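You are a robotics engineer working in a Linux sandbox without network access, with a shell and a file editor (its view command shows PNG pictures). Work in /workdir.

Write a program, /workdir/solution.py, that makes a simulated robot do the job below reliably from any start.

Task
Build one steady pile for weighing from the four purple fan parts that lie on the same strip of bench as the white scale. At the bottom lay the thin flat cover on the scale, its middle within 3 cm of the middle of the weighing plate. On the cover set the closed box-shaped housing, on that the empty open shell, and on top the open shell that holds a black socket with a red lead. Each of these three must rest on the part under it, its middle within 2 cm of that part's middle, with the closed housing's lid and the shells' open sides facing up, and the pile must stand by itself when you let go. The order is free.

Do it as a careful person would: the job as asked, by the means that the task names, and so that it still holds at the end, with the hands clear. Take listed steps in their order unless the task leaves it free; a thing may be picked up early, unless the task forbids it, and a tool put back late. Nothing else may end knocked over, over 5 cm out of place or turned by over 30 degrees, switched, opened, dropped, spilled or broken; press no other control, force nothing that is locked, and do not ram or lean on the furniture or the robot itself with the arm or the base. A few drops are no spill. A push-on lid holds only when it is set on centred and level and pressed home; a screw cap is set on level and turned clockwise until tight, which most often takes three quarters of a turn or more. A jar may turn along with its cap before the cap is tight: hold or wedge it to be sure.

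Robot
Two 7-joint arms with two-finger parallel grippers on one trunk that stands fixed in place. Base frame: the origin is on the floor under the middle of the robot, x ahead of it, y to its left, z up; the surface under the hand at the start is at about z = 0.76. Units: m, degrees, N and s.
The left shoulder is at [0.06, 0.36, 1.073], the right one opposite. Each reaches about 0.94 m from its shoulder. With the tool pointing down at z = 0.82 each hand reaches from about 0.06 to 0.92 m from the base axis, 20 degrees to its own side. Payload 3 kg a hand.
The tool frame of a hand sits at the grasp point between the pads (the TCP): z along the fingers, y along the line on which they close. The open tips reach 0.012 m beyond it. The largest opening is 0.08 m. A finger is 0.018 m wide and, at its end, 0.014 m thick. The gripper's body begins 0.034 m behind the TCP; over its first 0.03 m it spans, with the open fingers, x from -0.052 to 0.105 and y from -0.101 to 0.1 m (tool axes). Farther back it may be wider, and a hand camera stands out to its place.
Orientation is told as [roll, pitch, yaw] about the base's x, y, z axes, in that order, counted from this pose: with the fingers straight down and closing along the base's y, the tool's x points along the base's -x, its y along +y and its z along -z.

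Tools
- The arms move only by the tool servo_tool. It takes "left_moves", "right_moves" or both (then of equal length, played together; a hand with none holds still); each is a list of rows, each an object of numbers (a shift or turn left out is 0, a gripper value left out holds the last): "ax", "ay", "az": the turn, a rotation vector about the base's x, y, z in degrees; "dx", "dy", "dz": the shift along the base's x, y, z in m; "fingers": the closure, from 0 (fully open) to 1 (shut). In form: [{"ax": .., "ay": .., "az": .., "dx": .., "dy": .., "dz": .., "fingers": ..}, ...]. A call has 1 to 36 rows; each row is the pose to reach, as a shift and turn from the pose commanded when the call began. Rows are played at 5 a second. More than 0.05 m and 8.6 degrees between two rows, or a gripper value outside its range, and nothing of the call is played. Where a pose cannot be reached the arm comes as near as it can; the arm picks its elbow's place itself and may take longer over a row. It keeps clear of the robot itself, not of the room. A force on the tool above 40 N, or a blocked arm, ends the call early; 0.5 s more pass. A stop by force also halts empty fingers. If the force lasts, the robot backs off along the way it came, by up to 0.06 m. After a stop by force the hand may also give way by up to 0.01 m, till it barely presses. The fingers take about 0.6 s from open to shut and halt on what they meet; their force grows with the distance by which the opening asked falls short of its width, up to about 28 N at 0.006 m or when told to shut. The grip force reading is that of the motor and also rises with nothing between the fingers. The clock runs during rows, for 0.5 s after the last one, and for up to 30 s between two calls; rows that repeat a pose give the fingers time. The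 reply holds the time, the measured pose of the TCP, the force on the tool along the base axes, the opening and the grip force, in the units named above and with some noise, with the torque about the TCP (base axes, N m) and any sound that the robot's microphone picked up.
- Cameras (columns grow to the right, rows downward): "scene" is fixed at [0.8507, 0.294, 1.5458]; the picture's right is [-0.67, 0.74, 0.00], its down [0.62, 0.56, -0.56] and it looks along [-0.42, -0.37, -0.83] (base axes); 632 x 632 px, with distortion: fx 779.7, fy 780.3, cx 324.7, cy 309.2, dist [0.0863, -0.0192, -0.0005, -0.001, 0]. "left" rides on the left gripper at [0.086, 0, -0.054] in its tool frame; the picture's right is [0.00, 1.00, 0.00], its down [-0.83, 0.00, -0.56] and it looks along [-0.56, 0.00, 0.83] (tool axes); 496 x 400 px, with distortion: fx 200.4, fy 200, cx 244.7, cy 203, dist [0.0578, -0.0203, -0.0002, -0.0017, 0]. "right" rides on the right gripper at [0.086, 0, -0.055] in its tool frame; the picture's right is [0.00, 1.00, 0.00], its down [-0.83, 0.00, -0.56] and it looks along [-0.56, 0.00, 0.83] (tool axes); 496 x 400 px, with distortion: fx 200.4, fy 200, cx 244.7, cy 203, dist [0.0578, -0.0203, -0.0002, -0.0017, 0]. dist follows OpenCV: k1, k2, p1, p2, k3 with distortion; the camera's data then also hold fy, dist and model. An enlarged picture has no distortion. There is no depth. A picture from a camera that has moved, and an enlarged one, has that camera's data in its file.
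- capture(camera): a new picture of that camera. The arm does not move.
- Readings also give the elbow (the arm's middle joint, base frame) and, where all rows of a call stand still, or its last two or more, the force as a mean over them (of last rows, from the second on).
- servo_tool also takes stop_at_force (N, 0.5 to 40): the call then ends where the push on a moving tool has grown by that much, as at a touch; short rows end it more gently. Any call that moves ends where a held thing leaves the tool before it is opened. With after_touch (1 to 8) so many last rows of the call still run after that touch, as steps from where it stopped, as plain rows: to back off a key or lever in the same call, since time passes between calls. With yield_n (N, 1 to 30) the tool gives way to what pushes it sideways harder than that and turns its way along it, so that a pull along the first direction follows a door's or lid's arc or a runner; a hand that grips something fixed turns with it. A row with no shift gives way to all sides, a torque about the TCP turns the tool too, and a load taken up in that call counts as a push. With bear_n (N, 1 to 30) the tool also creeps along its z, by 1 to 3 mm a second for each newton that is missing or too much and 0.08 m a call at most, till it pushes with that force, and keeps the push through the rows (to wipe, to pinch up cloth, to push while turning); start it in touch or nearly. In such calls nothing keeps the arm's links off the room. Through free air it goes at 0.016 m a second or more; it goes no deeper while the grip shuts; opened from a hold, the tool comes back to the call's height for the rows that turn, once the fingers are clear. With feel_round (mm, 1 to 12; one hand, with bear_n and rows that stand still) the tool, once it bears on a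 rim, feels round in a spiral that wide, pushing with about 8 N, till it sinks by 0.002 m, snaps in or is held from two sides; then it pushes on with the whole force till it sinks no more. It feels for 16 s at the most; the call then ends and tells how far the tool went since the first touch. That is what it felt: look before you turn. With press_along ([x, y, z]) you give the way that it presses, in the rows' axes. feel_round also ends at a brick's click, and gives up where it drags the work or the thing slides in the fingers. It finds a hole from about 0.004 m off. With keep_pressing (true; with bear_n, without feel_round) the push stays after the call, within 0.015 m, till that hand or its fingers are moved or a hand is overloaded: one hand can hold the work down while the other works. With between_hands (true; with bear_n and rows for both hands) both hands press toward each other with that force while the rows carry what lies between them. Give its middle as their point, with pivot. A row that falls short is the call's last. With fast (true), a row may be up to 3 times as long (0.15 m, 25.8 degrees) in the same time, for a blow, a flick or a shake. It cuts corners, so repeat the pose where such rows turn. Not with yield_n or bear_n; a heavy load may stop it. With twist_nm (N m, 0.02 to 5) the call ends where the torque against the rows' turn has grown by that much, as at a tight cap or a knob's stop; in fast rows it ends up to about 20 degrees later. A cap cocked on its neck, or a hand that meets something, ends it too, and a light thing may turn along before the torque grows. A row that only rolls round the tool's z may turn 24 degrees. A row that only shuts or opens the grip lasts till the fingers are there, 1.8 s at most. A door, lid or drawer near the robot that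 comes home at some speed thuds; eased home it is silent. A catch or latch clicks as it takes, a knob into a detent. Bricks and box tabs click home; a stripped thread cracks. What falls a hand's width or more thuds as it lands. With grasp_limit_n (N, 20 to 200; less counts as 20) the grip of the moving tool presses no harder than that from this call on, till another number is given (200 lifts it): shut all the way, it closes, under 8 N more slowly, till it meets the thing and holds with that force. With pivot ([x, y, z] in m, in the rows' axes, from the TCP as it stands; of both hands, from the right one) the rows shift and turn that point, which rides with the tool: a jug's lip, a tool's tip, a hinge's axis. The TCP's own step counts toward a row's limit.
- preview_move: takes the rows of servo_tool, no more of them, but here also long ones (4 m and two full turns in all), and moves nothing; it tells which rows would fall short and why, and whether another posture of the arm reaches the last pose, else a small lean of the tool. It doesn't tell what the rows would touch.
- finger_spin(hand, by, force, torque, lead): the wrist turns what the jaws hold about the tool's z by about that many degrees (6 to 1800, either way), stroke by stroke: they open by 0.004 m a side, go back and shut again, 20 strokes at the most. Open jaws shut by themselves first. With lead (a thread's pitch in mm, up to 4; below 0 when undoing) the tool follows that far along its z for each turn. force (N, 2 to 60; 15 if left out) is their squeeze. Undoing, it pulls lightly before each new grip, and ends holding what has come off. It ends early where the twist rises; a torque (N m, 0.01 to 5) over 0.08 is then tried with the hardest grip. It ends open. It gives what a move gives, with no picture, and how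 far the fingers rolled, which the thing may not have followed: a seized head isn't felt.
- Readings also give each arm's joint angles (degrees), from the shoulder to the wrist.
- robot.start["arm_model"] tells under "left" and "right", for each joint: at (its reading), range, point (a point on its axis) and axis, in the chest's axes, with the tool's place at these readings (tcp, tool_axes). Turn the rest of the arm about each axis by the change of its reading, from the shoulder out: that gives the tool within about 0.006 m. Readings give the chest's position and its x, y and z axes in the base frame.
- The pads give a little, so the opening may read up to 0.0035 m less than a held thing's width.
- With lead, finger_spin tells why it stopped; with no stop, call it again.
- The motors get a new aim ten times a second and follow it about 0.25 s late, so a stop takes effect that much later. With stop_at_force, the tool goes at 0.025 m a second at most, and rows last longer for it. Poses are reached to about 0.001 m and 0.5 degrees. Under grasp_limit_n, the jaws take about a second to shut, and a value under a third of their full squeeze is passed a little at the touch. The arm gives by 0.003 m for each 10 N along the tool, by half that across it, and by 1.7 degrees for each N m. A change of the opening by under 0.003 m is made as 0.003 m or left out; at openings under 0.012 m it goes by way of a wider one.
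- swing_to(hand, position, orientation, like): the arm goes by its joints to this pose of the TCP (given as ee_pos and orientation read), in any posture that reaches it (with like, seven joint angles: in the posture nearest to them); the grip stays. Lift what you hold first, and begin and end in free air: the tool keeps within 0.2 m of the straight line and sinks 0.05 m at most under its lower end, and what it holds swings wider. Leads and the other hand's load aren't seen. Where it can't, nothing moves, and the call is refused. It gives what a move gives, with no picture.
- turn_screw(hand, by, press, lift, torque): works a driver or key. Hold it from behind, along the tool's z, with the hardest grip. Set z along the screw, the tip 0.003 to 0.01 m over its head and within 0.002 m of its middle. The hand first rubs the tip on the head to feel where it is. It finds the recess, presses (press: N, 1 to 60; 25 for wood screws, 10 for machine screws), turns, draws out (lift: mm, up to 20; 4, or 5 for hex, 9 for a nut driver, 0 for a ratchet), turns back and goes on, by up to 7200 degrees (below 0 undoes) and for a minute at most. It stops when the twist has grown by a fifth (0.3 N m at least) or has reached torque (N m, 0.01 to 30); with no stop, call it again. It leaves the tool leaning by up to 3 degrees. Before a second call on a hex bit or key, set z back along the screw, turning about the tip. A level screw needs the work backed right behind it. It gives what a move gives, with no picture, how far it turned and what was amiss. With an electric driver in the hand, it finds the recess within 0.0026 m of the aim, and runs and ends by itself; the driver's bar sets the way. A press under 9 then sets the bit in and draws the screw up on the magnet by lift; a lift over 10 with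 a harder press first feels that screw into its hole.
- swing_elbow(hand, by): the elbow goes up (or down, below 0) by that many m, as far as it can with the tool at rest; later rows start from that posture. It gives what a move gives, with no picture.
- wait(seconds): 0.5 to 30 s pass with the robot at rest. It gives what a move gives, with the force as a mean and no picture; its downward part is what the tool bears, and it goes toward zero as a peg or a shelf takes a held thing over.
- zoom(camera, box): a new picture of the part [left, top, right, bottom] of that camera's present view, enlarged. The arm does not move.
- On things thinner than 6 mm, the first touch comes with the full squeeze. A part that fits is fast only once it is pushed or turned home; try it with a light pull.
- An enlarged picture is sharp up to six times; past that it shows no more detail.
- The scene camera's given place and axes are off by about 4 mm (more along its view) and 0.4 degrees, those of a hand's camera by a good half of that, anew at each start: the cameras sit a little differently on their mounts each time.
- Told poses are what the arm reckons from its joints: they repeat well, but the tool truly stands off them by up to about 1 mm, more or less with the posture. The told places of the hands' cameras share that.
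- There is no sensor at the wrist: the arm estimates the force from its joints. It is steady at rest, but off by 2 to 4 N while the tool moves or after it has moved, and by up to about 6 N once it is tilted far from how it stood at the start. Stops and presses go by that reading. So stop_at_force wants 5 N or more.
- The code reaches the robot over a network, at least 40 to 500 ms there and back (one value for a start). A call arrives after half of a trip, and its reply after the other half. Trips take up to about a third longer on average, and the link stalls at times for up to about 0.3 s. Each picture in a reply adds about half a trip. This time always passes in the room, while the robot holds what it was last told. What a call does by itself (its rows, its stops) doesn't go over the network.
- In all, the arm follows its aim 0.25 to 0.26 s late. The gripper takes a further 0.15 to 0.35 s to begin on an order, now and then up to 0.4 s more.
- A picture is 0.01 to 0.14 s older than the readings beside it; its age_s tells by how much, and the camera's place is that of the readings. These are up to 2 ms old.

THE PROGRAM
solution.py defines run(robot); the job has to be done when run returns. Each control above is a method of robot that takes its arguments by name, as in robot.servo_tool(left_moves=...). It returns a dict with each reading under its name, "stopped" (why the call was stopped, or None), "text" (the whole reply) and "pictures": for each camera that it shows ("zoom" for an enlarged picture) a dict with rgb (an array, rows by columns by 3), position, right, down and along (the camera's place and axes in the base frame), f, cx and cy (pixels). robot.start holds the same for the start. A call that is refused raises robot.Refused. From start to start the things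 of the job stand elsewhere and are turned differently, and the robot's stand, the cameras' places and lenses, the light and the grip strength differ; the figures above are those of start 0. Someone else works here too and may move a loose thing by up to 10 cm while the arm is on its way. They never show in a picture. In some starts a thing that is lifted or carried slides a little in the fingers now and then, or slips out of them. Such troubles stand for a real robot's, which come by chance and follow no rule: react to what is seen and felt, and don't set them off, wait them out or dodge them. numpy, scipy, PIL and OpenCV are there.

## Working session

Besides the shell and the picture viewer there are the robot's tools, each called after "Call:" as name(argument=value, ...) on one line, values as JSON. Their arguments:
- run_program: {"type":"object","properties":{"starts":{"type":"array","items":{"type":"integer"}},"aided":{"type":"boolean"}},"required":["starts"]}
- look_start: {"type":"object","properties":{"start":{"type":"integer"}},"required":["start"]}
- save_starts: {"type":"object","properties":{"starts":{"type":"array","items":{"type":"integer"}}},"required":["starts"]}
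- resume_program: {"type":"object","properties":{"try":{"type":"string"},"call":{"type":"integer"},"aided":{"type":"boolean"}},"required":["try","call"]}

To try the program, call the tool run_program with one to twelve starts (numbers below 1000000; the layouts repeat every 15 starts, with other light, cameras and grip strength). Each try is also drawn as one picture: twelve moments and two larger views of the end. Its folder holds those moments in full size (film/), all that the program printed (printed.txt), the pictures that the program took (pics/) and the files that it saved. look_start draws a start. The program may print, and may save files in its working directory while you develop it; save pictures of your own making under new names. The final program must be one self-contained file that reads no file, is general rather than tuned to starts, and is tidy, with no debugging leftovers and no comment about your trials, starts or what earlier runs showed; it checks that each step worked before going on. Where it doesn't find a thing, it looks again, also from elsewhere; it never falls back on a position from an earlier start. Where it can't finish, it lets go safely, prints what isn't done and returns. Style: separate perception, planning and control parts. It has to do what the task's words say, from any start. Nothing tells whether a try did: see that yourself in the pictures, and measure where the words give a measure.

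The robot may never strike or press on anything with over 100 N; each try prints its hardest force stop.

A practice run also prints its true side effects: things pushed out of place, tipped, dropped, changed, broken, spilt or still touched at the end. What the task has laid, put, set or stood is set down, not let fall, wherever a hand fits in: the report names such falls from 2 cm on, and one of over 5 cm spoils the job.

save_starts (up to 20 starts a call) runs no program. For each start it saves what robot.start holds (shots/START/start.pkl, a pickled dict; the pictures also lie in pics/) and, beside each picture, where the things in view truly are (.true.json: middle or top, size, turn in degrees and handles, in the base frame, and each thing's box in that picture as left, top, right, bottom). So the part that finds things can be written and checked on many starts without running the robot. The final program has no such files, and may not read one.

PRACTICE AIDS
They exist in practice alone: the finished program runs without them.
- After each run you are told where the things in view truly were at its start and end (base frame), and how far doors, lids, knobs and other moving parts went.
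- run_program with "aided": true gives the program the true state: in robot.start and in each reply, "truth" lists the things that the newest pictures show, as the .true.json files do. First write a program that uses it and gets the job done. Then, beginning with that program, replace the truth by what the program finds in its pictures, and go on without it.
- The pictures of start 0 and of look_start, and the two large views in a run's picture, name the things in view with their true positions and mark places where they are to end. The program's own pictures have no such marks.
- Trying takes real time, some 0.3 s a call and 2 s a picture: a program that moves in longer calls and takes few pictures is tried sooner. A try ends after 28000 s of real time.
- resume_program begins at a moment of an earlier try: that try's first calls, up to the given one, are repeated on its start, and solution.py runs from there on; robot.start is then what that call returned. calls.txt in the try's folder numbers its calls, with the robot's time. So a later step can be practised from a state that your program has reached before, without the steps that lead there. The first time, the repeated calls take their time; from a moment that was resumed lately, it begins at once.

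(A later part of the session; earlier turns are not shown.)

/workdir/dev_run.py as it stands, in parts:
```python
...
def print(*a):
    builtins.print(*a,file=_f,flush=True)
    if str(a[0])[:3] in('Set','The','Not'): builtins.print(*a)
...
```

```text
truly, at the end (base frame, m): fan cover middle [0.613, -0.05, 0.781], turned -180.0 degrees; kitchen scale pan top [0.612, -0.05, 0.778], turned 90.0 degrees; closed fan shell middle [0.613, -0.051, 0.798], turned -180.0 degrees; fan shell middle [0.613, -0.054, 0.831], turned 180.0 degrees; fan cover middle [0.614, -0.051, 0.814], turned -180.0 degrees; wired fan shell middle [0.614, -0.055, 0.858], turned 89.0 degrees; charging socket middle [0.614, -0.032, 0.85], turned 89.0 degrees; socket lead middle [0.615, -0.058, 0.863], turned to -80.1 degrees (shut 0.0, open 105.0); small button middle [0.628, -0.036, 0.848], turned 89.0 degrees; kitchen scale tare button middle [0.716, 0.005, 0.779], slid to -0.0 (shut 0.0, open 0.002); kitchen scale middle [0.63, -0.05, 0.769], turned 90.0 degrees; belt speed dial middle [0.614, 0.415, 0.827], turned to 0.0 degrees (shut -60.0, open 60.0); marker pen middle [0.665, -0.47, 0.769], turned 90.0 degrees; belt direction switch middle [0.684, 0.412, 0.827], turned to 0.0 degrees (shut 0.0, open 60.0); belt mains switch middle [0.684, 0.478, 0.827], turned to 60.0 degrees (shut 0.0, open 60.0)
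truly, parts that move: belt speed dial turns from -60 (shut) to 60 (open) degrees: 0 at the start, 0 to 0 on the way, 0 at the end; socket lead turns from 0 (shut) to 105 (open) degrees: -80 at the start, -80.1 to -80 on the way, -80.1 at the end; belt direction switch turns from 0 (shut) to 60 (open) degrees: 0 at the start, 0 to 0 on the way, 0 at the end; belt mains switch turns from 0 (shut) to 60 (open) degrees: 60 at the start, 60 to 60 on the way, 60 at the end; belt stop button slides from 0 (shut) to 4 (open) mm: -0 at the start, -0 to -0 on the way, -0 at the end; kitchen scale tare button slides from 0 (shut) to 2 (open) mm: -0 at the start, -0 to -0 on the way, -0 at the end; belt start button slides from 0 (shut) to 4 (open) mm: -0 at the start, -0 to -0 on the way, -0 at the end; pliers handle turns from 0 (shut) to 30 (open) degrees: 30 at the start, 30 to 30 on the way, 30 at the end
Setback: the empty shell is not where it was
The pile stands on the scale.

start 416: the program ran to its end; ended at 283 s after 118 calls; force stops 0; side effects: none; picture: runs/035_start416/film.png
truly, at the start (base frame, m): fan cover middle [0.524, 0.1, 0.763], turned 90.0 degrees; kitchen scale pan top [0.562, -0.05, 0.778], turned 90.0 degrees; closed fan shell middle [0.635, -0.22, 0.774], turned 90.0 degrees; fan shell middle [0.635, 0.12, 0.774], turned 90.0 degrees; fan cover middle [0.635, -0.222, 0.79], turned 90.0 degrees; wired fan shell middle [0.535, -0.31, 0.774], turned 90.0 degrees; socket lead middle [0.536, -0.312, 0.779], turned to -80.0 degrees (shut 0.0, open 105.0); small button middle [0.549, -0.291, 0.764], turned 90.0 degrees; charging socket middle [0.535, -0.287, 0.766], turned 90.0 degrees; belt direction switch middle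 [0.634, 0.412, 0.827], turned to 0.0 degrees (shut 0.0, open 60.0); belt speed dial middle [0.564, 0.415, 0.827], turned to 0.0 degrees (shut -60.0, open 60.0); kitchen scale tare button middle [0.666, 0.005, 0.779], slid to -0.0 (shut 0.0, open 0.002); marker pen middle [0.615, -0.47, 0.769], turned 90.0 degrees; belt mains switch middle [0.634, 0.478, 0.827], turned to 60.0 degrees (shut 0.0, open 60.0); kitchen scale middle [0.58, -0.05, 0.769], turned 90.0 degrees; dispensing tip middle [0.976, -0.139, 0.823], turned 87.0 degrees
truly, at the end (base frame, m): fan cover middle [0.569, -0.049, 0.781], turned -180.0 degrees; kitchen scale pan top [0.562, -0.05, 0.778], turned 90.0 degrees; closed fan shell middle [0.569, -0.048, 0.798], turned -180.0 degrees; fan shell middle [0.569, -0.05, 0.831], turned -180.0 degrees; fan cover middle [0.57, -0.048, 0.814], turned -180.0 degrees; wired fan shell middle [0.568, -0.051, 0.858], turned 90.0 degrees; charging socket middle [0.568, -0.027, 0.85], turned 90.0 degrees; socket lead middle [0.569, -0.053, 0.863], turned to -80.1 degrees (shut 0.0, open 105.0); small button middle [0.582, -0.031, 0.848], turned 90.0 degrees; kitchen scale tare button middle [0.666, 0.005, 0.779], slid to -0.0 (shut 0.0, open 0.002); kitchen scale middle [0.58, -0.05, 0.769], turned 90.0 degrees; belt speed dial middle [0.564, 0.415, 0.827], turned to 0.0 degrees (shut -60.0, open 60.0); marker pen middle [0.615, -0.47, 0.769], turned 90.0 degrees; belt direction switch middle [0.634, 0.412, 0.827], turned to 0.0 degrees (shut 0.0, open 60.0); belt mains switch middle [0.634, 0.478, 0.827], turned to 60.0 degrees (shut 0.0, open 60.0)
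truly, parts that move: socket lead turns from 0 (shut) to 105 (open) degrees: -80 at the start, -80.1 to -80 on the way, -80.1 at the end; belt direction switch turns from 0 (shut) to 60 (open) degrees: 0 at the start, 0 to 0 on the way, 0 at the end; belt speed dial turns from -60 (shut) to 60 (open) degrees: 0 at the start, 0 to 0 on the way, 0 at the end; kitchen scale tare button slides from 0 (shut) to 2 (open) mm: -0 at the start, -0 to -0 on the way, -0 at the end; belt mains switch turns from 0 (shut) to 60 (open) degrees: 60 at the start, 60 to 60 on the way, 60 at the end
Setback: the empty shell is not where it was
The pile stands on the scale.

start 417: the program ran to its end; ended at 219 s after 101 calls; force stops 0; side effects: none; picture: runs/035_start417/film.png
truly, at the start (base frame, m): fan cover middle [0.653, 0.284, 0.763], turned 90.0 degrees; kitchen scale pan top [0.662, 0.0, 0.778], turned 90.0 degrees; closed fan shell middle [0.735, -0.17, 0.774], turned 90.0 degrees; fan shell middle [0.735, 0.17, 0.774], turned 90.0 degrees; fan cover middle [0.735, -0.171, 0.79], turned 90.0 degrees; wired fan shell middle [0.635, -0.26, 0.774], turned 90.0 degrees; socket lead middle [0.636, -0.262, 0.779], turned to -80.0 degrees (shut 0.0, open 105.0); charging socket middle [0.635, -0.236, 0.766], turned 90.0 degrees; small button middle [0.649, -0.24, 0.764], turned 90.0 degrees; belt speed dial middle [0.664, 0.465, 0.827], turned to 0.0 degrees (shut -60.0, open 60.0); marker pen middle [0.715, -0.42, 0.769], turned 90.0 degrees; belt mains switch middle [0.734, 0.528, 0.827], turned to 60.0 degrees (shut 0.0, open 60.0); belt stop button middle [0.668, 0.575, 0.825], slid to -0.0 (shut 0.0, open 0.004); kitchen scale middle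 [0.68, 0.0, 0.769], turned 90.0 degrees; kitchen scale tare button middle [0.766, 0.055, 0.779], slid to -0.0 (shut 0.0, open 0.002); belt start button middle [0.668, 0.625, 0.825], slid to -0.0 (shut 0.0, open 0.004)
truly, at the end (base frame, m): fan cover middle [0.665, 0.001, 0.781], turned 0.0 degrees; kitchen scale pan top [0.662, 0.0, 0.778], turned 90.0 degrees; closed fan shell middle [0.666, 0.0, 0.798], turned -180.0 degrees; fan shell middle [0.665, -0.001, 0.831], turned -180.0 degrees; fan cover middle [0.667, 0.0, 0.814], turned -180.0 degrees; wired fan shell middle [0.666, -0.002, 0.858], turned 91.0 degrees; charging socket middle [0.666, 0.022, 0.85], turned 91.0 degrees; socket lead middle [0.667, -0.004, 0.863], turned to -80.1 degrees (shut 0.0, open 105.0); small button middle [0.679, 0.018, 0.848], turned 91.0 degrees; kitchen scale tare button middle [0.766, 0.055, 0.779], slid to -0.0 (shut 0.0, open 0.002); kitchen scale middle [0.68, 0.0, 0.769], turned 90.0 degrees; belt speed dial middle [0.664, 0.465, 0.827], turned to 0.0 degrees (shut -60.0, open 60.0); marker pen middle [0.715, -0.42, 0.769], turned 90.0 degrees; belt direction switch middle [0.734, 0.462, 0.827], turned to 0.0 degrees (shut 0.0, open 60.0); belt mains switch middle [0.734, 0.528, 0.827], turned to 60.0 degrees (shut 0.0, open 60.0)
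truly, parts that move: socket lead turns from 0 (shut) to 105 (open) degrees: -80 at the start, -80.1 to -80 on the way, -80.1 at the end; belt speed dial turns from -60 (shut) to 60 (open) degrees: 0 at the start, 0 to 0 on the way, 0 at the end; belt mains switch turns from 0 (shut) to 60 (open) degrees: 60 at the start, 60 to 60 on the way, 60 at the end; belt stop button slides from 0 (shut) to 4 (open) mm: -0 at the start, -0 to -0 on the way, -0 at the end; kitchen scale tare button slides from 0 (shut) to 2 (open) mm: -0 at the start, -0 to -0 on the way, -0 at the end; belt start button slides from 0 (shut) to 4 (open) mm: -0 at the start, -0 to -0 on the way, -0 at the end; belt direction switch turns from 0 (shut) to 60 (open) degrees: 0 at the start, 0 to 0 on the way, 0 at the end
The pile stands on the scale.

start 418: the program ran to its end; ended at 248 s after 103 calls; force stops 0; side effects: none; picture: runs/035_start418/film.png
truly, at the start (base frame, m): fan cover middle [0.523, 0.113, 0.763], turned 90.0 degrees; kitchen scale pan top [0.612, -0.05, 0.778], turned 90.0 degrees; closed fan shell middle [0.685, -0.22, 0.774], turned 90.0 degrees; fan shell middle [0.685, 0.12, 0.774], turned 90.0 degrees; fan cover middle [0.685, -0.221, 0.79], turned 90.0 degrees; wired fan shell middle [0.585, -0.31, 0.774], turned 90.0 degrees; belt speed dial middle [0.614, 0.415, 0.827], turned to 0.0 degrees (shut -60.0, open 60.0); socket lead middle [0.586, -0.312, 0.779], turned to -80.0 degrees (shut 0.0, open 105.0); charging socket middle [0.585, -0.286, 0.766], turned 90.0 degrees; small button middle [0.599, -0.29, 0.764], turned 90.0 degrees; belt direction switch middle [0.684, 0.412, 0.827], turned to 0.0 degrees (shut 0.0, open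 60.0); belt mains switch middle [0.684, 0.478, 0.827], turned to 60.0 degrees (shut 0.0, open 60.0); kitchen scale middle [0.63, -0.05, 0.769], turned 90.0 degrees; belt stop button middle [0.618, 0.525, 0.825], slid to -0.0 (shut 0.0, open 0.004); kitchen scale tare button middle [0.716, 0.005, 0.779], slid to -0.0 (shut 0.0, open 0.002); marker pen middle [0.665, -0.47, 0.769], turned 90.0 degrees
truly, at the end (base frame, m): fan cover middle [0.616, -0.051, 0.781], turned -179.0 degrees; kitchen scale pan top [0.612, -0.05, 0.778], turned 90.0 degrees; closed fan shell middle [0.617, -0.052, 0.798], turned -179.0 degrees; fan shell middle [0.615, -0.055, 0.831], turned -179.0 degrees; fan cover middle [0.618, -0.052, 0.814], turned -179.0 degrees; wired fan shell middle [0.615, -0.057, 0.858], turned 92.0 degrees; charging socket middle [0.614, -0.033, 0.85], turned 92.0 degrees; socket lead middle [0.616, -0.059, 0.863], turned to -80.1 degrees (shut 0.0, open 105.0); small button middle [0.628, -0.037, 0.848], turned 92.0 degrees; kitchen scale tare button middle [0.716, 0.005, 0.779], slid to -0.0 (shut 0.0, open 0.002); kitchen scale middle [0.63, -0.05, 0.769], turned 90.0 degrees; marker pen middle [0.665, -0.47, 0.769], turned 90.0 degrees; belt speed dial middle [0.614, 0.415, 0.827], turned to 0.0 degrees (shut -60.0, open 60.0); belt direction switch middle [0.684, 0.412, 0.827], turned to 0.0 degrees (shut 0.0, open 60.0); belt mains switch middle [0.684, 0.478, 0.827], turned to 60.0 degrees (shut 0.0, open 60.0)
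truly, parts that move: belt speed dial turns from -60 (shut) to 60 (open) degrees: 0 at the start, 0 to 0 on the way, 0 at the end; socket lead turns from 0 (shut) to 105 (open) degrees: -80 at the start, -80.1 to -80 on the way, -80.1 at the end; belt direction switch turns from 0 (shut) to 60 (open) degrees: 0 at the start, 0 to 0 on the way, 0 at the end; belt mains switch turns from 0 (shut) to 60 (open) degrees: 60 at the start, 60 to 60 on the way, 60 at the end; belt stop button slides from 0 (shut) to 4 (open) mm: -0 at the start, -0 to -0 on the way, -0 at the end; kitchen scale tare button slides from 0 (shut) to 2 (open) mm: -0 at the start, -0 to -0 on the way, -0 at the end
The pile stands on the scale.

start 419: the program ran to its end; ended at 217 s after 103 calls; force stops 0; side effects: none; picture: runs/035_start419/film.png
truly, at the start (base frame, m): fan cover middle [0.506, 0.18, 0.763], turned 90.0 degrees; kitchen scale pan top [0.562, -0.05, 0.778], turned 90.0 degrees; closed fan shell middle [0.635, -0.22, 0.774], turned 90.0 degrees; fan shell middle [0.635, 0.12, 0.774], turned 90.0 degrees; fan cover middle [0.635, -0.221, 0.79], turned 90.0 degrees; wired fan shell middle [0.535, -0.31, 0.774], turned 90.0 degrees; socket lead middle [0.536, -0.312, 0.779], turned to -80.0 degrees (shut 0.0, open 105.0); charging socket middle [0.535, -0.286, 0.766], turned 90.0 degrees; small button middle [0.549, -0.29, 0.764], turned 90.0 degrees; marker pen middle [0.615, -0.47, 0.769], turned 90.0 degrees; belt direction switch middle [0.634, 0.412, 0.827], turned to 0.0 degrees (shut 0.0, open 60.0); kitchen scale middle [0.58, -0.05, 0.769], turned 90.0 degrees; belt speed dial middle [0.564, 0.415, 0.827], turned to 0.0 degrees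 (shut -60.0, open 60.0); kitchen scale tare button middle [0.666, 0.005, 0.779], slid to -0.0 (shut 0.0, open 0.002); belt mains switch middle [0.634, 0.478, 0.827], turned to 60.0 degrees (shut 0.0, open 60.0); belt stop button middle [0.568, 0.525, 0.825], slid to -0.0 (shut 0.0, open 0.004)
truly, at the end (base frame, m): fan cover middle [0.568, -0.05, 0.781], turned 0.0 degrees; kitchen scale pan top [0.562, -0.05, 0.778], turned 90.0 degrees; closed fan shell middle [0.567, -0.05, 0.798], turned -180.0 degrees; fan shell middle [0.568, -0.051, 0.831], turned -179.0 degrees; fan cover middle [0.569, -0.05, 0.814], turned -180.0 degrees; wired fan shell middle [0.569, -0.052, 0.858], turned 90.0 degrees; charging socket middle [0.569, -0.028, 0.85], turned 90.0 degrees; socket lead middle [0.57, -0.054, 0.863], turned to -80.1 degrees (shut 0.0, open 105.0); small button middle [0.583, -0.032, 0.848], turned 90.0 degrees; kitchen scale tare button middle [0.666, 0.005, 0.779], slid to -0.0 (shut 0.0, open 0.002); kitchen scale middle [0.58, -0.05, 0.769], turned 90.0 degrees; belt speed dial middle [0.564, 0.415, 0.827], turned to 0.0 degrees (shut -60.0, open 60.0); marker pen middle [0.615, -0.47, 0.769], turned 90.0 degrees; belt direction switch middle [0.634, 0.412, 0.827], turned to 0.0 degrees (shut 0.0, open 60.0); belt mains switch middle [0.634, 0.478, 0.827], turned to 60.0 degrees (shut 0.0, open 60.0); belt stop button middle [0.568, 0.525, 0.825], slid to -0.0 (shut 0.0, open 0.004)
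truly, parts that move: socket lead turns from 0 (shut) to 105 (open) degrees: -80 at the start, -80.1 to -80 on the way, -80.1 at the end; belt direction switch turns from 0 (shut) to 60 (open) degrees: 0 at the start, 0 to 0 on the way, 0 at the end; belt speed dial turns from -60 (shut) to 60 (open) degrees: 0 at the start, 0 to 0 on the way, 0 at the end; kitchen scale tare button slides from 0 (shut) to 2 (open) mm: -0 at the start, -0 to -0 on the way, -0 at the end; belt mains switch turns from 0 (shut) to 60 (open) degrees: 60 at the start, 60 to 60 on the way, 60 at the end; belt stop button slides from 0 (shut) to 4 (open) mm: -0 at the start, -0 to -0 on the way, -0 at the end; belt start button slides from 0 (shut) to 4 (open) mm: -0 at the start, -0 to -0 on the way, -0 at the end
The pile stands on the scale.

start 420: the program ran to its end; ended at 365 s after 174 calls; force stops 0; side effects: none; picture: runs/035_start420/film.png
truly, at the start (base frame, m): fan cover middle [0.541, 0.236, 0.763], turned 90.0 degrees; kitchen scale pan top [0.562, 0.0, 0.778], turned 90.0 degrees; closed fan shell middle [0.635, -0.17, 0.774], turned 90.0 degrees; fan shell middle [0.635, 0.17, 0.774], turned 90.0 degrees; fan cover middle [0.635, -0.171, 0.79], turned 90.0 degrees; wired fan shell middle [0.535, -0.26, 0.774], turned 90.0 degrees; socket lead middle [0.536, -0.262, 0.779], turned to -80.0 degrees (shut 0.0, open 105.0); charging socket middle [0.535, -0.236, 0.766], turned 90.0 degrees; small button middle [0.549, -0.24, 0.764], turned 90.0 degrees; belt speed dial middle [0.564, 0.465, 0.827], turned to 0.0 degrees (shut -60.0, open 60.0); belt direction switch middle [0.634, 0.462, 0.827], turned to 0.0 degrees (shut 0.0, open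 60.0); kitchen scale tare button middle [0.666, 0.055, 0.779], slid to -0.0 (shut 0.0, open 0.002); kitchen scale middle [0.58, 0.0, 0.769], turned 90.0 degrees; marker pen middle [0.615, -0.42, 0.769], turned 90.0 degrees; belt mains switch middle [0.634, 0.528, 0.827], turned to 60.0 degrees (shut 0.0, open 60.0)
truly, at the end (base frame, m): fan cover middle [0.566, -0.001, 0.781], turned 0.0 degrees; kitchen scale pan top [0.562, 0.0, 0.778], turned 90.0 degrees; closed fan shell middle [0.564, -0.001, 0.798], turned -180.0 degrees; fan shell middle [0.563, 0.0, 0.831], turned -180.0 degrees; fan cover middle [0.565, -0.001, 0.814], turned -180.0 degrees; wired fan shell middle [0.563, -0.001, 0.858], turned 89.0 degrees; charging socket middle [0.563, 0.023, 0.85], turned 89.0 degrees; small button middle [0.577, 0.019, 0.848], turned 89.0 degrees; socket lead middle [0.563, -0.003, 0.861], turned to -85.6 degrees (shut 0.0, open 105.0); kitchen scale tare button middle [0.666, 0.055, 0.779], slid to -0.0 (shut 0.0, open 0.002); kitchen scale middle [0.58, 0.0, 0.769], turned 90.0 degrees; belt speed dial middle [0.564, 0.465, 0.827], turned to 0.0 degrees (shut -60.0, open 60.0); marker pen middle [0.615, -0.42, 0.769], turned 90.0 degrees; belt direction switch middle [0.634, 0.462, 0.827], turned to 0.0 degrees (shut 0.0, open 60.0); belt mains switch middle [0.634, 0.528, 0.827], turned to 60.0 degrees (shut 0.0, open 60.0)
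truly, parts that move: socket lead turns from 0 (shut) to 105 (open) degrees: -80 at the start, -85.6 to -80 on the way, -85.6 at the end; belt speed dial turns from -60 (shut) to 60 (open) degrees: 0 at the start, 0 to 0 on the way, 0 at the end; belt direction switch turns from 0 (shut) to 60 (open) degrees: 0 at the start, 0 to 0 on the way, 0 at the end; kitchen scale tare button slides from 0 (shut) to 2 (open) mm: -0 at the start, -0 to -0 on the way, -0 at the end; belt mains switch turns from 0 (shut) to 60 (open) degrees: 60 at the start, 60 to 60 on the way, 60 at the end
Setback: the cover slipped out of the fingers
Setback: the cover slipped out of the fingers
Setback: a move was stopped: stopped in row 7 (right hand): the held thing left the tool; the commanded pose is now the measured one
The pile stands on the scale.

start 421: the program ran to its end; ended at 288 s after 142 calls; force stops 0; side effects: none; picture: runs/035_start421/film.png
truly, at the start (base frame, m): fan cover middle [0.513, 0.145, 0.763], turned 90.0 degrees; kitchen scale pan top [0.612, -0.05, 0.778], turned 90.0 degrees; closed fan shell middle [0.685, -0.22, 0.774], turned 90.0 degrees; fan shell middle [0.685, 0.12, 0.774], turned 90.0 degrees; fan cover middle [0.685, -0.221, 0.79], turned 90.0 degrees; wired fan shell middle [0.585, -0.31, 0.774], turned 90.0 degrees; charging socket middle [0.585, -0.286, 0.766], turned 90.0 degrees; socket lead middle [0.586, -0.312, 0.779], turned to -80.0 degrees (shut 0.0, open 105.0); small button middle [0.599, -0.29, 0.764], turned 90.0 degrees; kitchen scale middle [0.63, -0.05, 0.769], turned 90.0 degrees; kitchen scale tare button middle [0.716, 0.005, 0.779], slid to -0.0 (shut 0.0, open 0.002); belt speed dial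 middle [0.614, 0.415, 0.827], turned to 0.0 degrees (shut -60.0, open 60.0); marker pen middle [0.665, -0.47, 0.769], turned 90.0 degrees; belt direction switch middle [0.684, 0.412, 0.827], turned to 0.0 degrees (shut 0.0, open 60.0); belt mains switch middle [0.684, 0.478, 0.827], turned to 60.0 degrees (shut 0.0, open 60.0)
truly, at the end (base frame, m): fan cover middle [0.612, -0.054, 0.781], turned 0.0 degrees; kitchen scale pan top [0.612, -0.05, 0.778], turned 90.0 degrees; closed fan shell middle [0.613, -0.054, 0.798], turned -180.0 degrees; fan shell middle [0.612, -0.055, 0.831], turned -180.0 degrees; fan cover middle [0.614, -0.054, 0.814], turned -180.0 degrees; wired fan shell middle [0.612, -0.058, 0.858], turned 91.0 degrees; socket lead middle [0.613, -0.06, 0.863], turned to -80.1 degrees (shut 0.0, open 105.0); charging socket middle [0.612, -0.034, 0.85], turned 91.0 degrees; small button middle [0.625, -0.038, 0.848], turned 91.0 degrees; kitchen scale tare button middle [0.716, 0.005, 0.779], slid to -0.0 (shut 0.0, open 0.002); kitchen scale middle [0.63, -0.05, 0.769], turned 90.0 degrees; belt speed dial middle [0.614, 0.415, 0.827], turned to 0.0 degrees (shut -60.0, open 60.0); marker pen middle [0.665, -0.47, 0.769], turned 90.0 degrees; belt direction switch middle [0.684, 0.412, 0.827], turned to 0.0 degrees (shut 0.0, open 60.0); belt mains switch middle [0.684, 0.478, 0.827], turned to 60.0 degrees (shut 0.0, open 60.0)
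truly, parts that move: socket lead turns from 0 (shut) to 105 (open) degrees: -80 at the start, -80.1 to -80 on the way, -80.1 at the end; kitchen scale tare button slides from 0 (shut) to 2 (open) mm: -0 at the start, -0 to -0 on the way, -0 at the end; belt speed dial turns from -60 (shut) to 60 (open) degrees: 0 at the start, 0 to 0 on the way, 0 at the end; belt direction switch turns from 0 (shut) to 60 (open) degrees: 0 at the start, 0 to 0 on the way, 0 at the end; belt mains switch turns from 0 (shut) to 60 (open) degrees: 60 at the start, 60 to 60 on the way, 60 at the end; belt stop button slides from 0 (shut) to 4 (open) mm: -0 at the start, -0 to -0 on the way, -0 at the end; pliers handle turns from 0 (shut) to 30 (open) degrees: 30 at the start, 30 to 30 on the way, 30 at the end
Setback: the empty shell is not where it was
Setback: a move was stopped: stopped in row 5 (left hand): the held thing left the tool; the commanded pose is now the measured one
The pile stands on the scale.

start 422: the program ran to its end; ended at 210 s after 101 calls; force stops 0; side effects: none; picture: runs/035_start422/film.png
truly, at the start (base frame, m): fan cover middle [0.562, 0.142, 0.763], turned 90.0 degrees; kitchen scale pan top [0.662, -0.05, 0.778], turned 90.0 degrees; closed fan shell middle [0.735, -0.22, 0.774], turned 90.0 degrees; fan shell middle [0.735, 0.12, 0.774], turned 90.0 degrees; fan cover middle [0.735, -0.222, 0.79], turned 90.0 degrees; wired fan shell middle [0.635, -0.31, 0.774], turned 90.0 degrees; socket lead middle [0.636, -0.312, 0.779], turned to -80.0 degrees (shut 0.0, open 105.0); charging socket middle [0.635, -0.287, 0.766], turned 90.0 degrees; small button middle [0.649, -0.291, 0.764], turned 90.0 degrees; kitchen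 scale tare button middle [0.766, 0.005, 0.779], slid to -0.0 (shut 0.0, open 0.002); belt speed dial middle [0.664, 0.415, 0.827], turned to 0.0 degrees (shut -60.0, open 60.0); marker pen middle [0.715, -0.47, 0.769], turned 90.0 degrees; belt direction switch middle [0.734, 0.412, 0.827], turned to 0.0 degrees (shut 0.0, open 60.0); kitchen scale middle [0.68, -0.05, 0.769], turned 90.0 degrees; belt mains switch middle [0.734, 0.478, 0.827], turned to 60.0 degrees (shut 0.0, open 60.0)
truly, at the end (base frame, m): fan cover middle [0.665, -0.047, 0.781], turned 1.0 degrees; kitchen scale pan top [0.662, -0.05, 0.778], turned 90.0 degrees; closed fan shell middle [0.667, -0.048, 0.798], turned -180.0 degrees; fan shell middle [0.668, -0.048, 0.831], turned -180.0 degrees; fan cover middle [0.668, -0.048, 0.814], turned -180.0 degrees; wired fan shell middle [0.669, -0.046, 0.858], turned 90.0 degrees; charging socket middle [0.669, -0.022, 0.85], turned 90.0 degrees; small button middle [0.682, -0.026, 0.848], turned 90.0 degrees; socket lead middle [0.669, -0.048, 0.863], turned to -80.1 degrees (shut 0.0, open 105.0); kitchen scale tare button middle [0.766, 0.005, 0.779], slid to -0.0 (shut 0.0, open 0.002); kitchen scale middle [0.68, -0.05, 0.769], turned 90.0 degrees; belt speed dial middle [0.664, 0.415, 0.827], turned to 0.0 degrees (shut -60.0, open 60.0); marker pen middle [0.715, -0.47, 0.769], turned 90.0 degrees; belt direction switch middle [0.734, 0.412, 0.827], turned to 0.0 degrees (shut 0.0, open 60.0); belt mains switch middle [0.734, 0.478, 0.827], turned to 60.0 degrees (shut 0.0, open 60.0)
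truly, parts that move: socket lead turns from 0 (shut) to 105 (open) degrees: -80 at the start, -80.1 to -80 on the way, -80.1 at the end; kitchen scale tare button slides from 0 (shut) to 2 (open) mm: -0 at the start, -0 to -0 on the way, -0 at the end; belt speed dial turns from -60 (shut) to 60 (open) degrees: 0 at the start, 0 to 0 on the way, 0 at the end; belt direction switch turns from 0 (shut) to 60 (open) degrees: 0 at the start, 0 to 0 on the way, 0 at the end; belt mains switch turns from 0 (shut) to 60 (open) degrees: 60 at the start, 60 to 60 on the way, 60 at the end; belt stop button slides from 0 (shut) to 4 (open) mm: -0 at the start, -0 to -0 on the way, -0 at the end
The pile stands on the scale.

start 423: the program ran to its end; ended at 225 s after 102 calls; force stops 0; side effects: none; picture: runs/035_start423/film.png
truly, at the start (base frame, m): fan cover middle [0.663, 0.137, 0.763], turned 90.0 degrees; kitchen scale pan top [0.662, -0.1, 0.778], turned 90.0 degrees; closed fan shell middle [0.735, -0.27, 0.774], turned 90.0 degrees; fan shell middle [0.735, 0.07, 0.774], turned 90.0 degrees; fan cover middle [0.735, -0.271, 0.79], turned 90.0 degrees; wired fan shell middle [0.635, -0.36, 0.774], turned 90.0 degrees; belt speed dial middle [0.664, 0.365, 0.827], turned to 0.0 degrees (shut -60.0, open 60.0); belt direction switch middle [0.734, 0.362, 0.827], turned to 0.0 degrees (shut 0.0, open 60.0); belt mains switch middle [0.734, 0.428, 0.827], turned to 60.0 degrees (shut 0.0, open 60.0); belt stop button middle [0.668, 0.475, 0.825], slid to -0.0 (shut 0.0, open 0.004); socket lead middle [0.636, -0.362, 0.779], turned to -80.0 degrees (shut 0.0, open 105.0); charging socket middle [0.635, -0.336, 0.766], turned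 90.0 degrees; belt start button middle [0.668, 0.525, 0.825], slid to -0.0 (shut 0.0, open 0.004); kitchen scale tare button middle [0.766, -0.045, 0.779], slid to -0.0 (shut 0.0, open 0.002); kitchen scale middle [0.68, -0.1, 0.769], turned 90.0 degrees; marker pen middle [0.715, -0.52, 0.769], turned 90.0 degrees
truly, at the end (base frame, m): fan cover middle [0.665, -0.101, 0.781], turned 0.0 degrees; kitchen scale pan top [0.662, -0.1, 0.778], turned 90.0 degrees; closed fan shell middle [0.665, -0.101, 0.798], turned 180.0 degrees; fan shell middle [0.665, -0.101, 0.831], turned 180.0 degrees; fan cover middle [0.667, -0.101, 0.814], turned 180.0 degrees; wired fan shell middle [0.666, -0.101, 0.858], turned 89.0 degrees; charging socket middle [0.666, -0.077, 0.85], turned 89.0 degrees; small button middle [0.68, -0.081, 0.848], turned 89.0 degrees; socket lead middle [0.667, -0.103, 0.863], turned to -80.1 degrees (shut 0.0, open 105.0); kitchen scale tare button middle [0.766, -0.045, 0.779], slid to -0.0 (shut 0.0, open 0.002); kitchen scale middle [0.68, -0.1, 0.769], turned 90.0 degrees; belt speed dial middle [0.664, 0.365, 0.827], turned to 0.0 degrees (shut -60.0, open 60.0); marker pen middle [0.715, -0.52, 0.769], turned 90.0 degrees; belt direction switch middle [0.734, 0.362, 0.827], turned to 0.0 degrees (shut 0.0, open 60.0); belt mains switch middle [0.734, 0.428, 0.827], turned to 60.0 degrees (shut 0.0, open 60.0); belt stop button middle [0.668, 0.475, 0.825], slid to -0.0 (shut 0.0, open 0.004)
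truly, parts that move: belt speed dial turns from -60 (shut) to 60 (open) degrees: 0 at the start, 0 to 0 on the way, 0 at the end; belt direction switch turns from 0 (shut) to 60 (open) degrees: 0 at the start, 0 to 0 on the way, 0 at the end; belt mains switch turns from 0 (shut) to 60 (open) degrees: 60 at the start, 60 to 60 on the way, 60 at the end; belt stop button slides from 0 (shut) to 4 (open) mm: -0 at the start, -0 to -0 on the way, -0 at the end; socket lead turns from 0 (shut) to 105 (open) degrees: -80 at the start, -80.1 to -80 on the way, -80.1 at the end; belt start button slides from 0 (shut) to 4 (open) mm: -0 at the start, -0 to -0 on the way, -0 at the end; kitchen scale tare button slides from 0 (shut) to 2 (open) mm: -0 at the start, -0 to -0 on the way, -0 at the end
The pile stands on the scale.
```

```bash
cd /workdir && md5sum solution.py && wc -l solution.py && python3 -c "import ast;ast.parse(open('solution.py').read());print('parses')" && grep -nE "open\(|pickle|truth|imwrite|\.save\(|np\.load" solution.py; ls runs | tail -30
```

```text
2688705e1892239368aac5b10b4c56b0  solution.py
1427 solution.py
parses
033_start36
033_start40
033_start42
033_start46
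033_start54
033_start57
034_start300
034_start301
034_start302
034_start303
034_start304
034_start305
034_start306
034_start307
034_start308
034_start309
034_start310
034_start311
035_start312
035_start313
035_start314
035_start415
035_start416
035_start417
035_start418
035_start419
035_start420
035_start421
035_start422
035_start423
```

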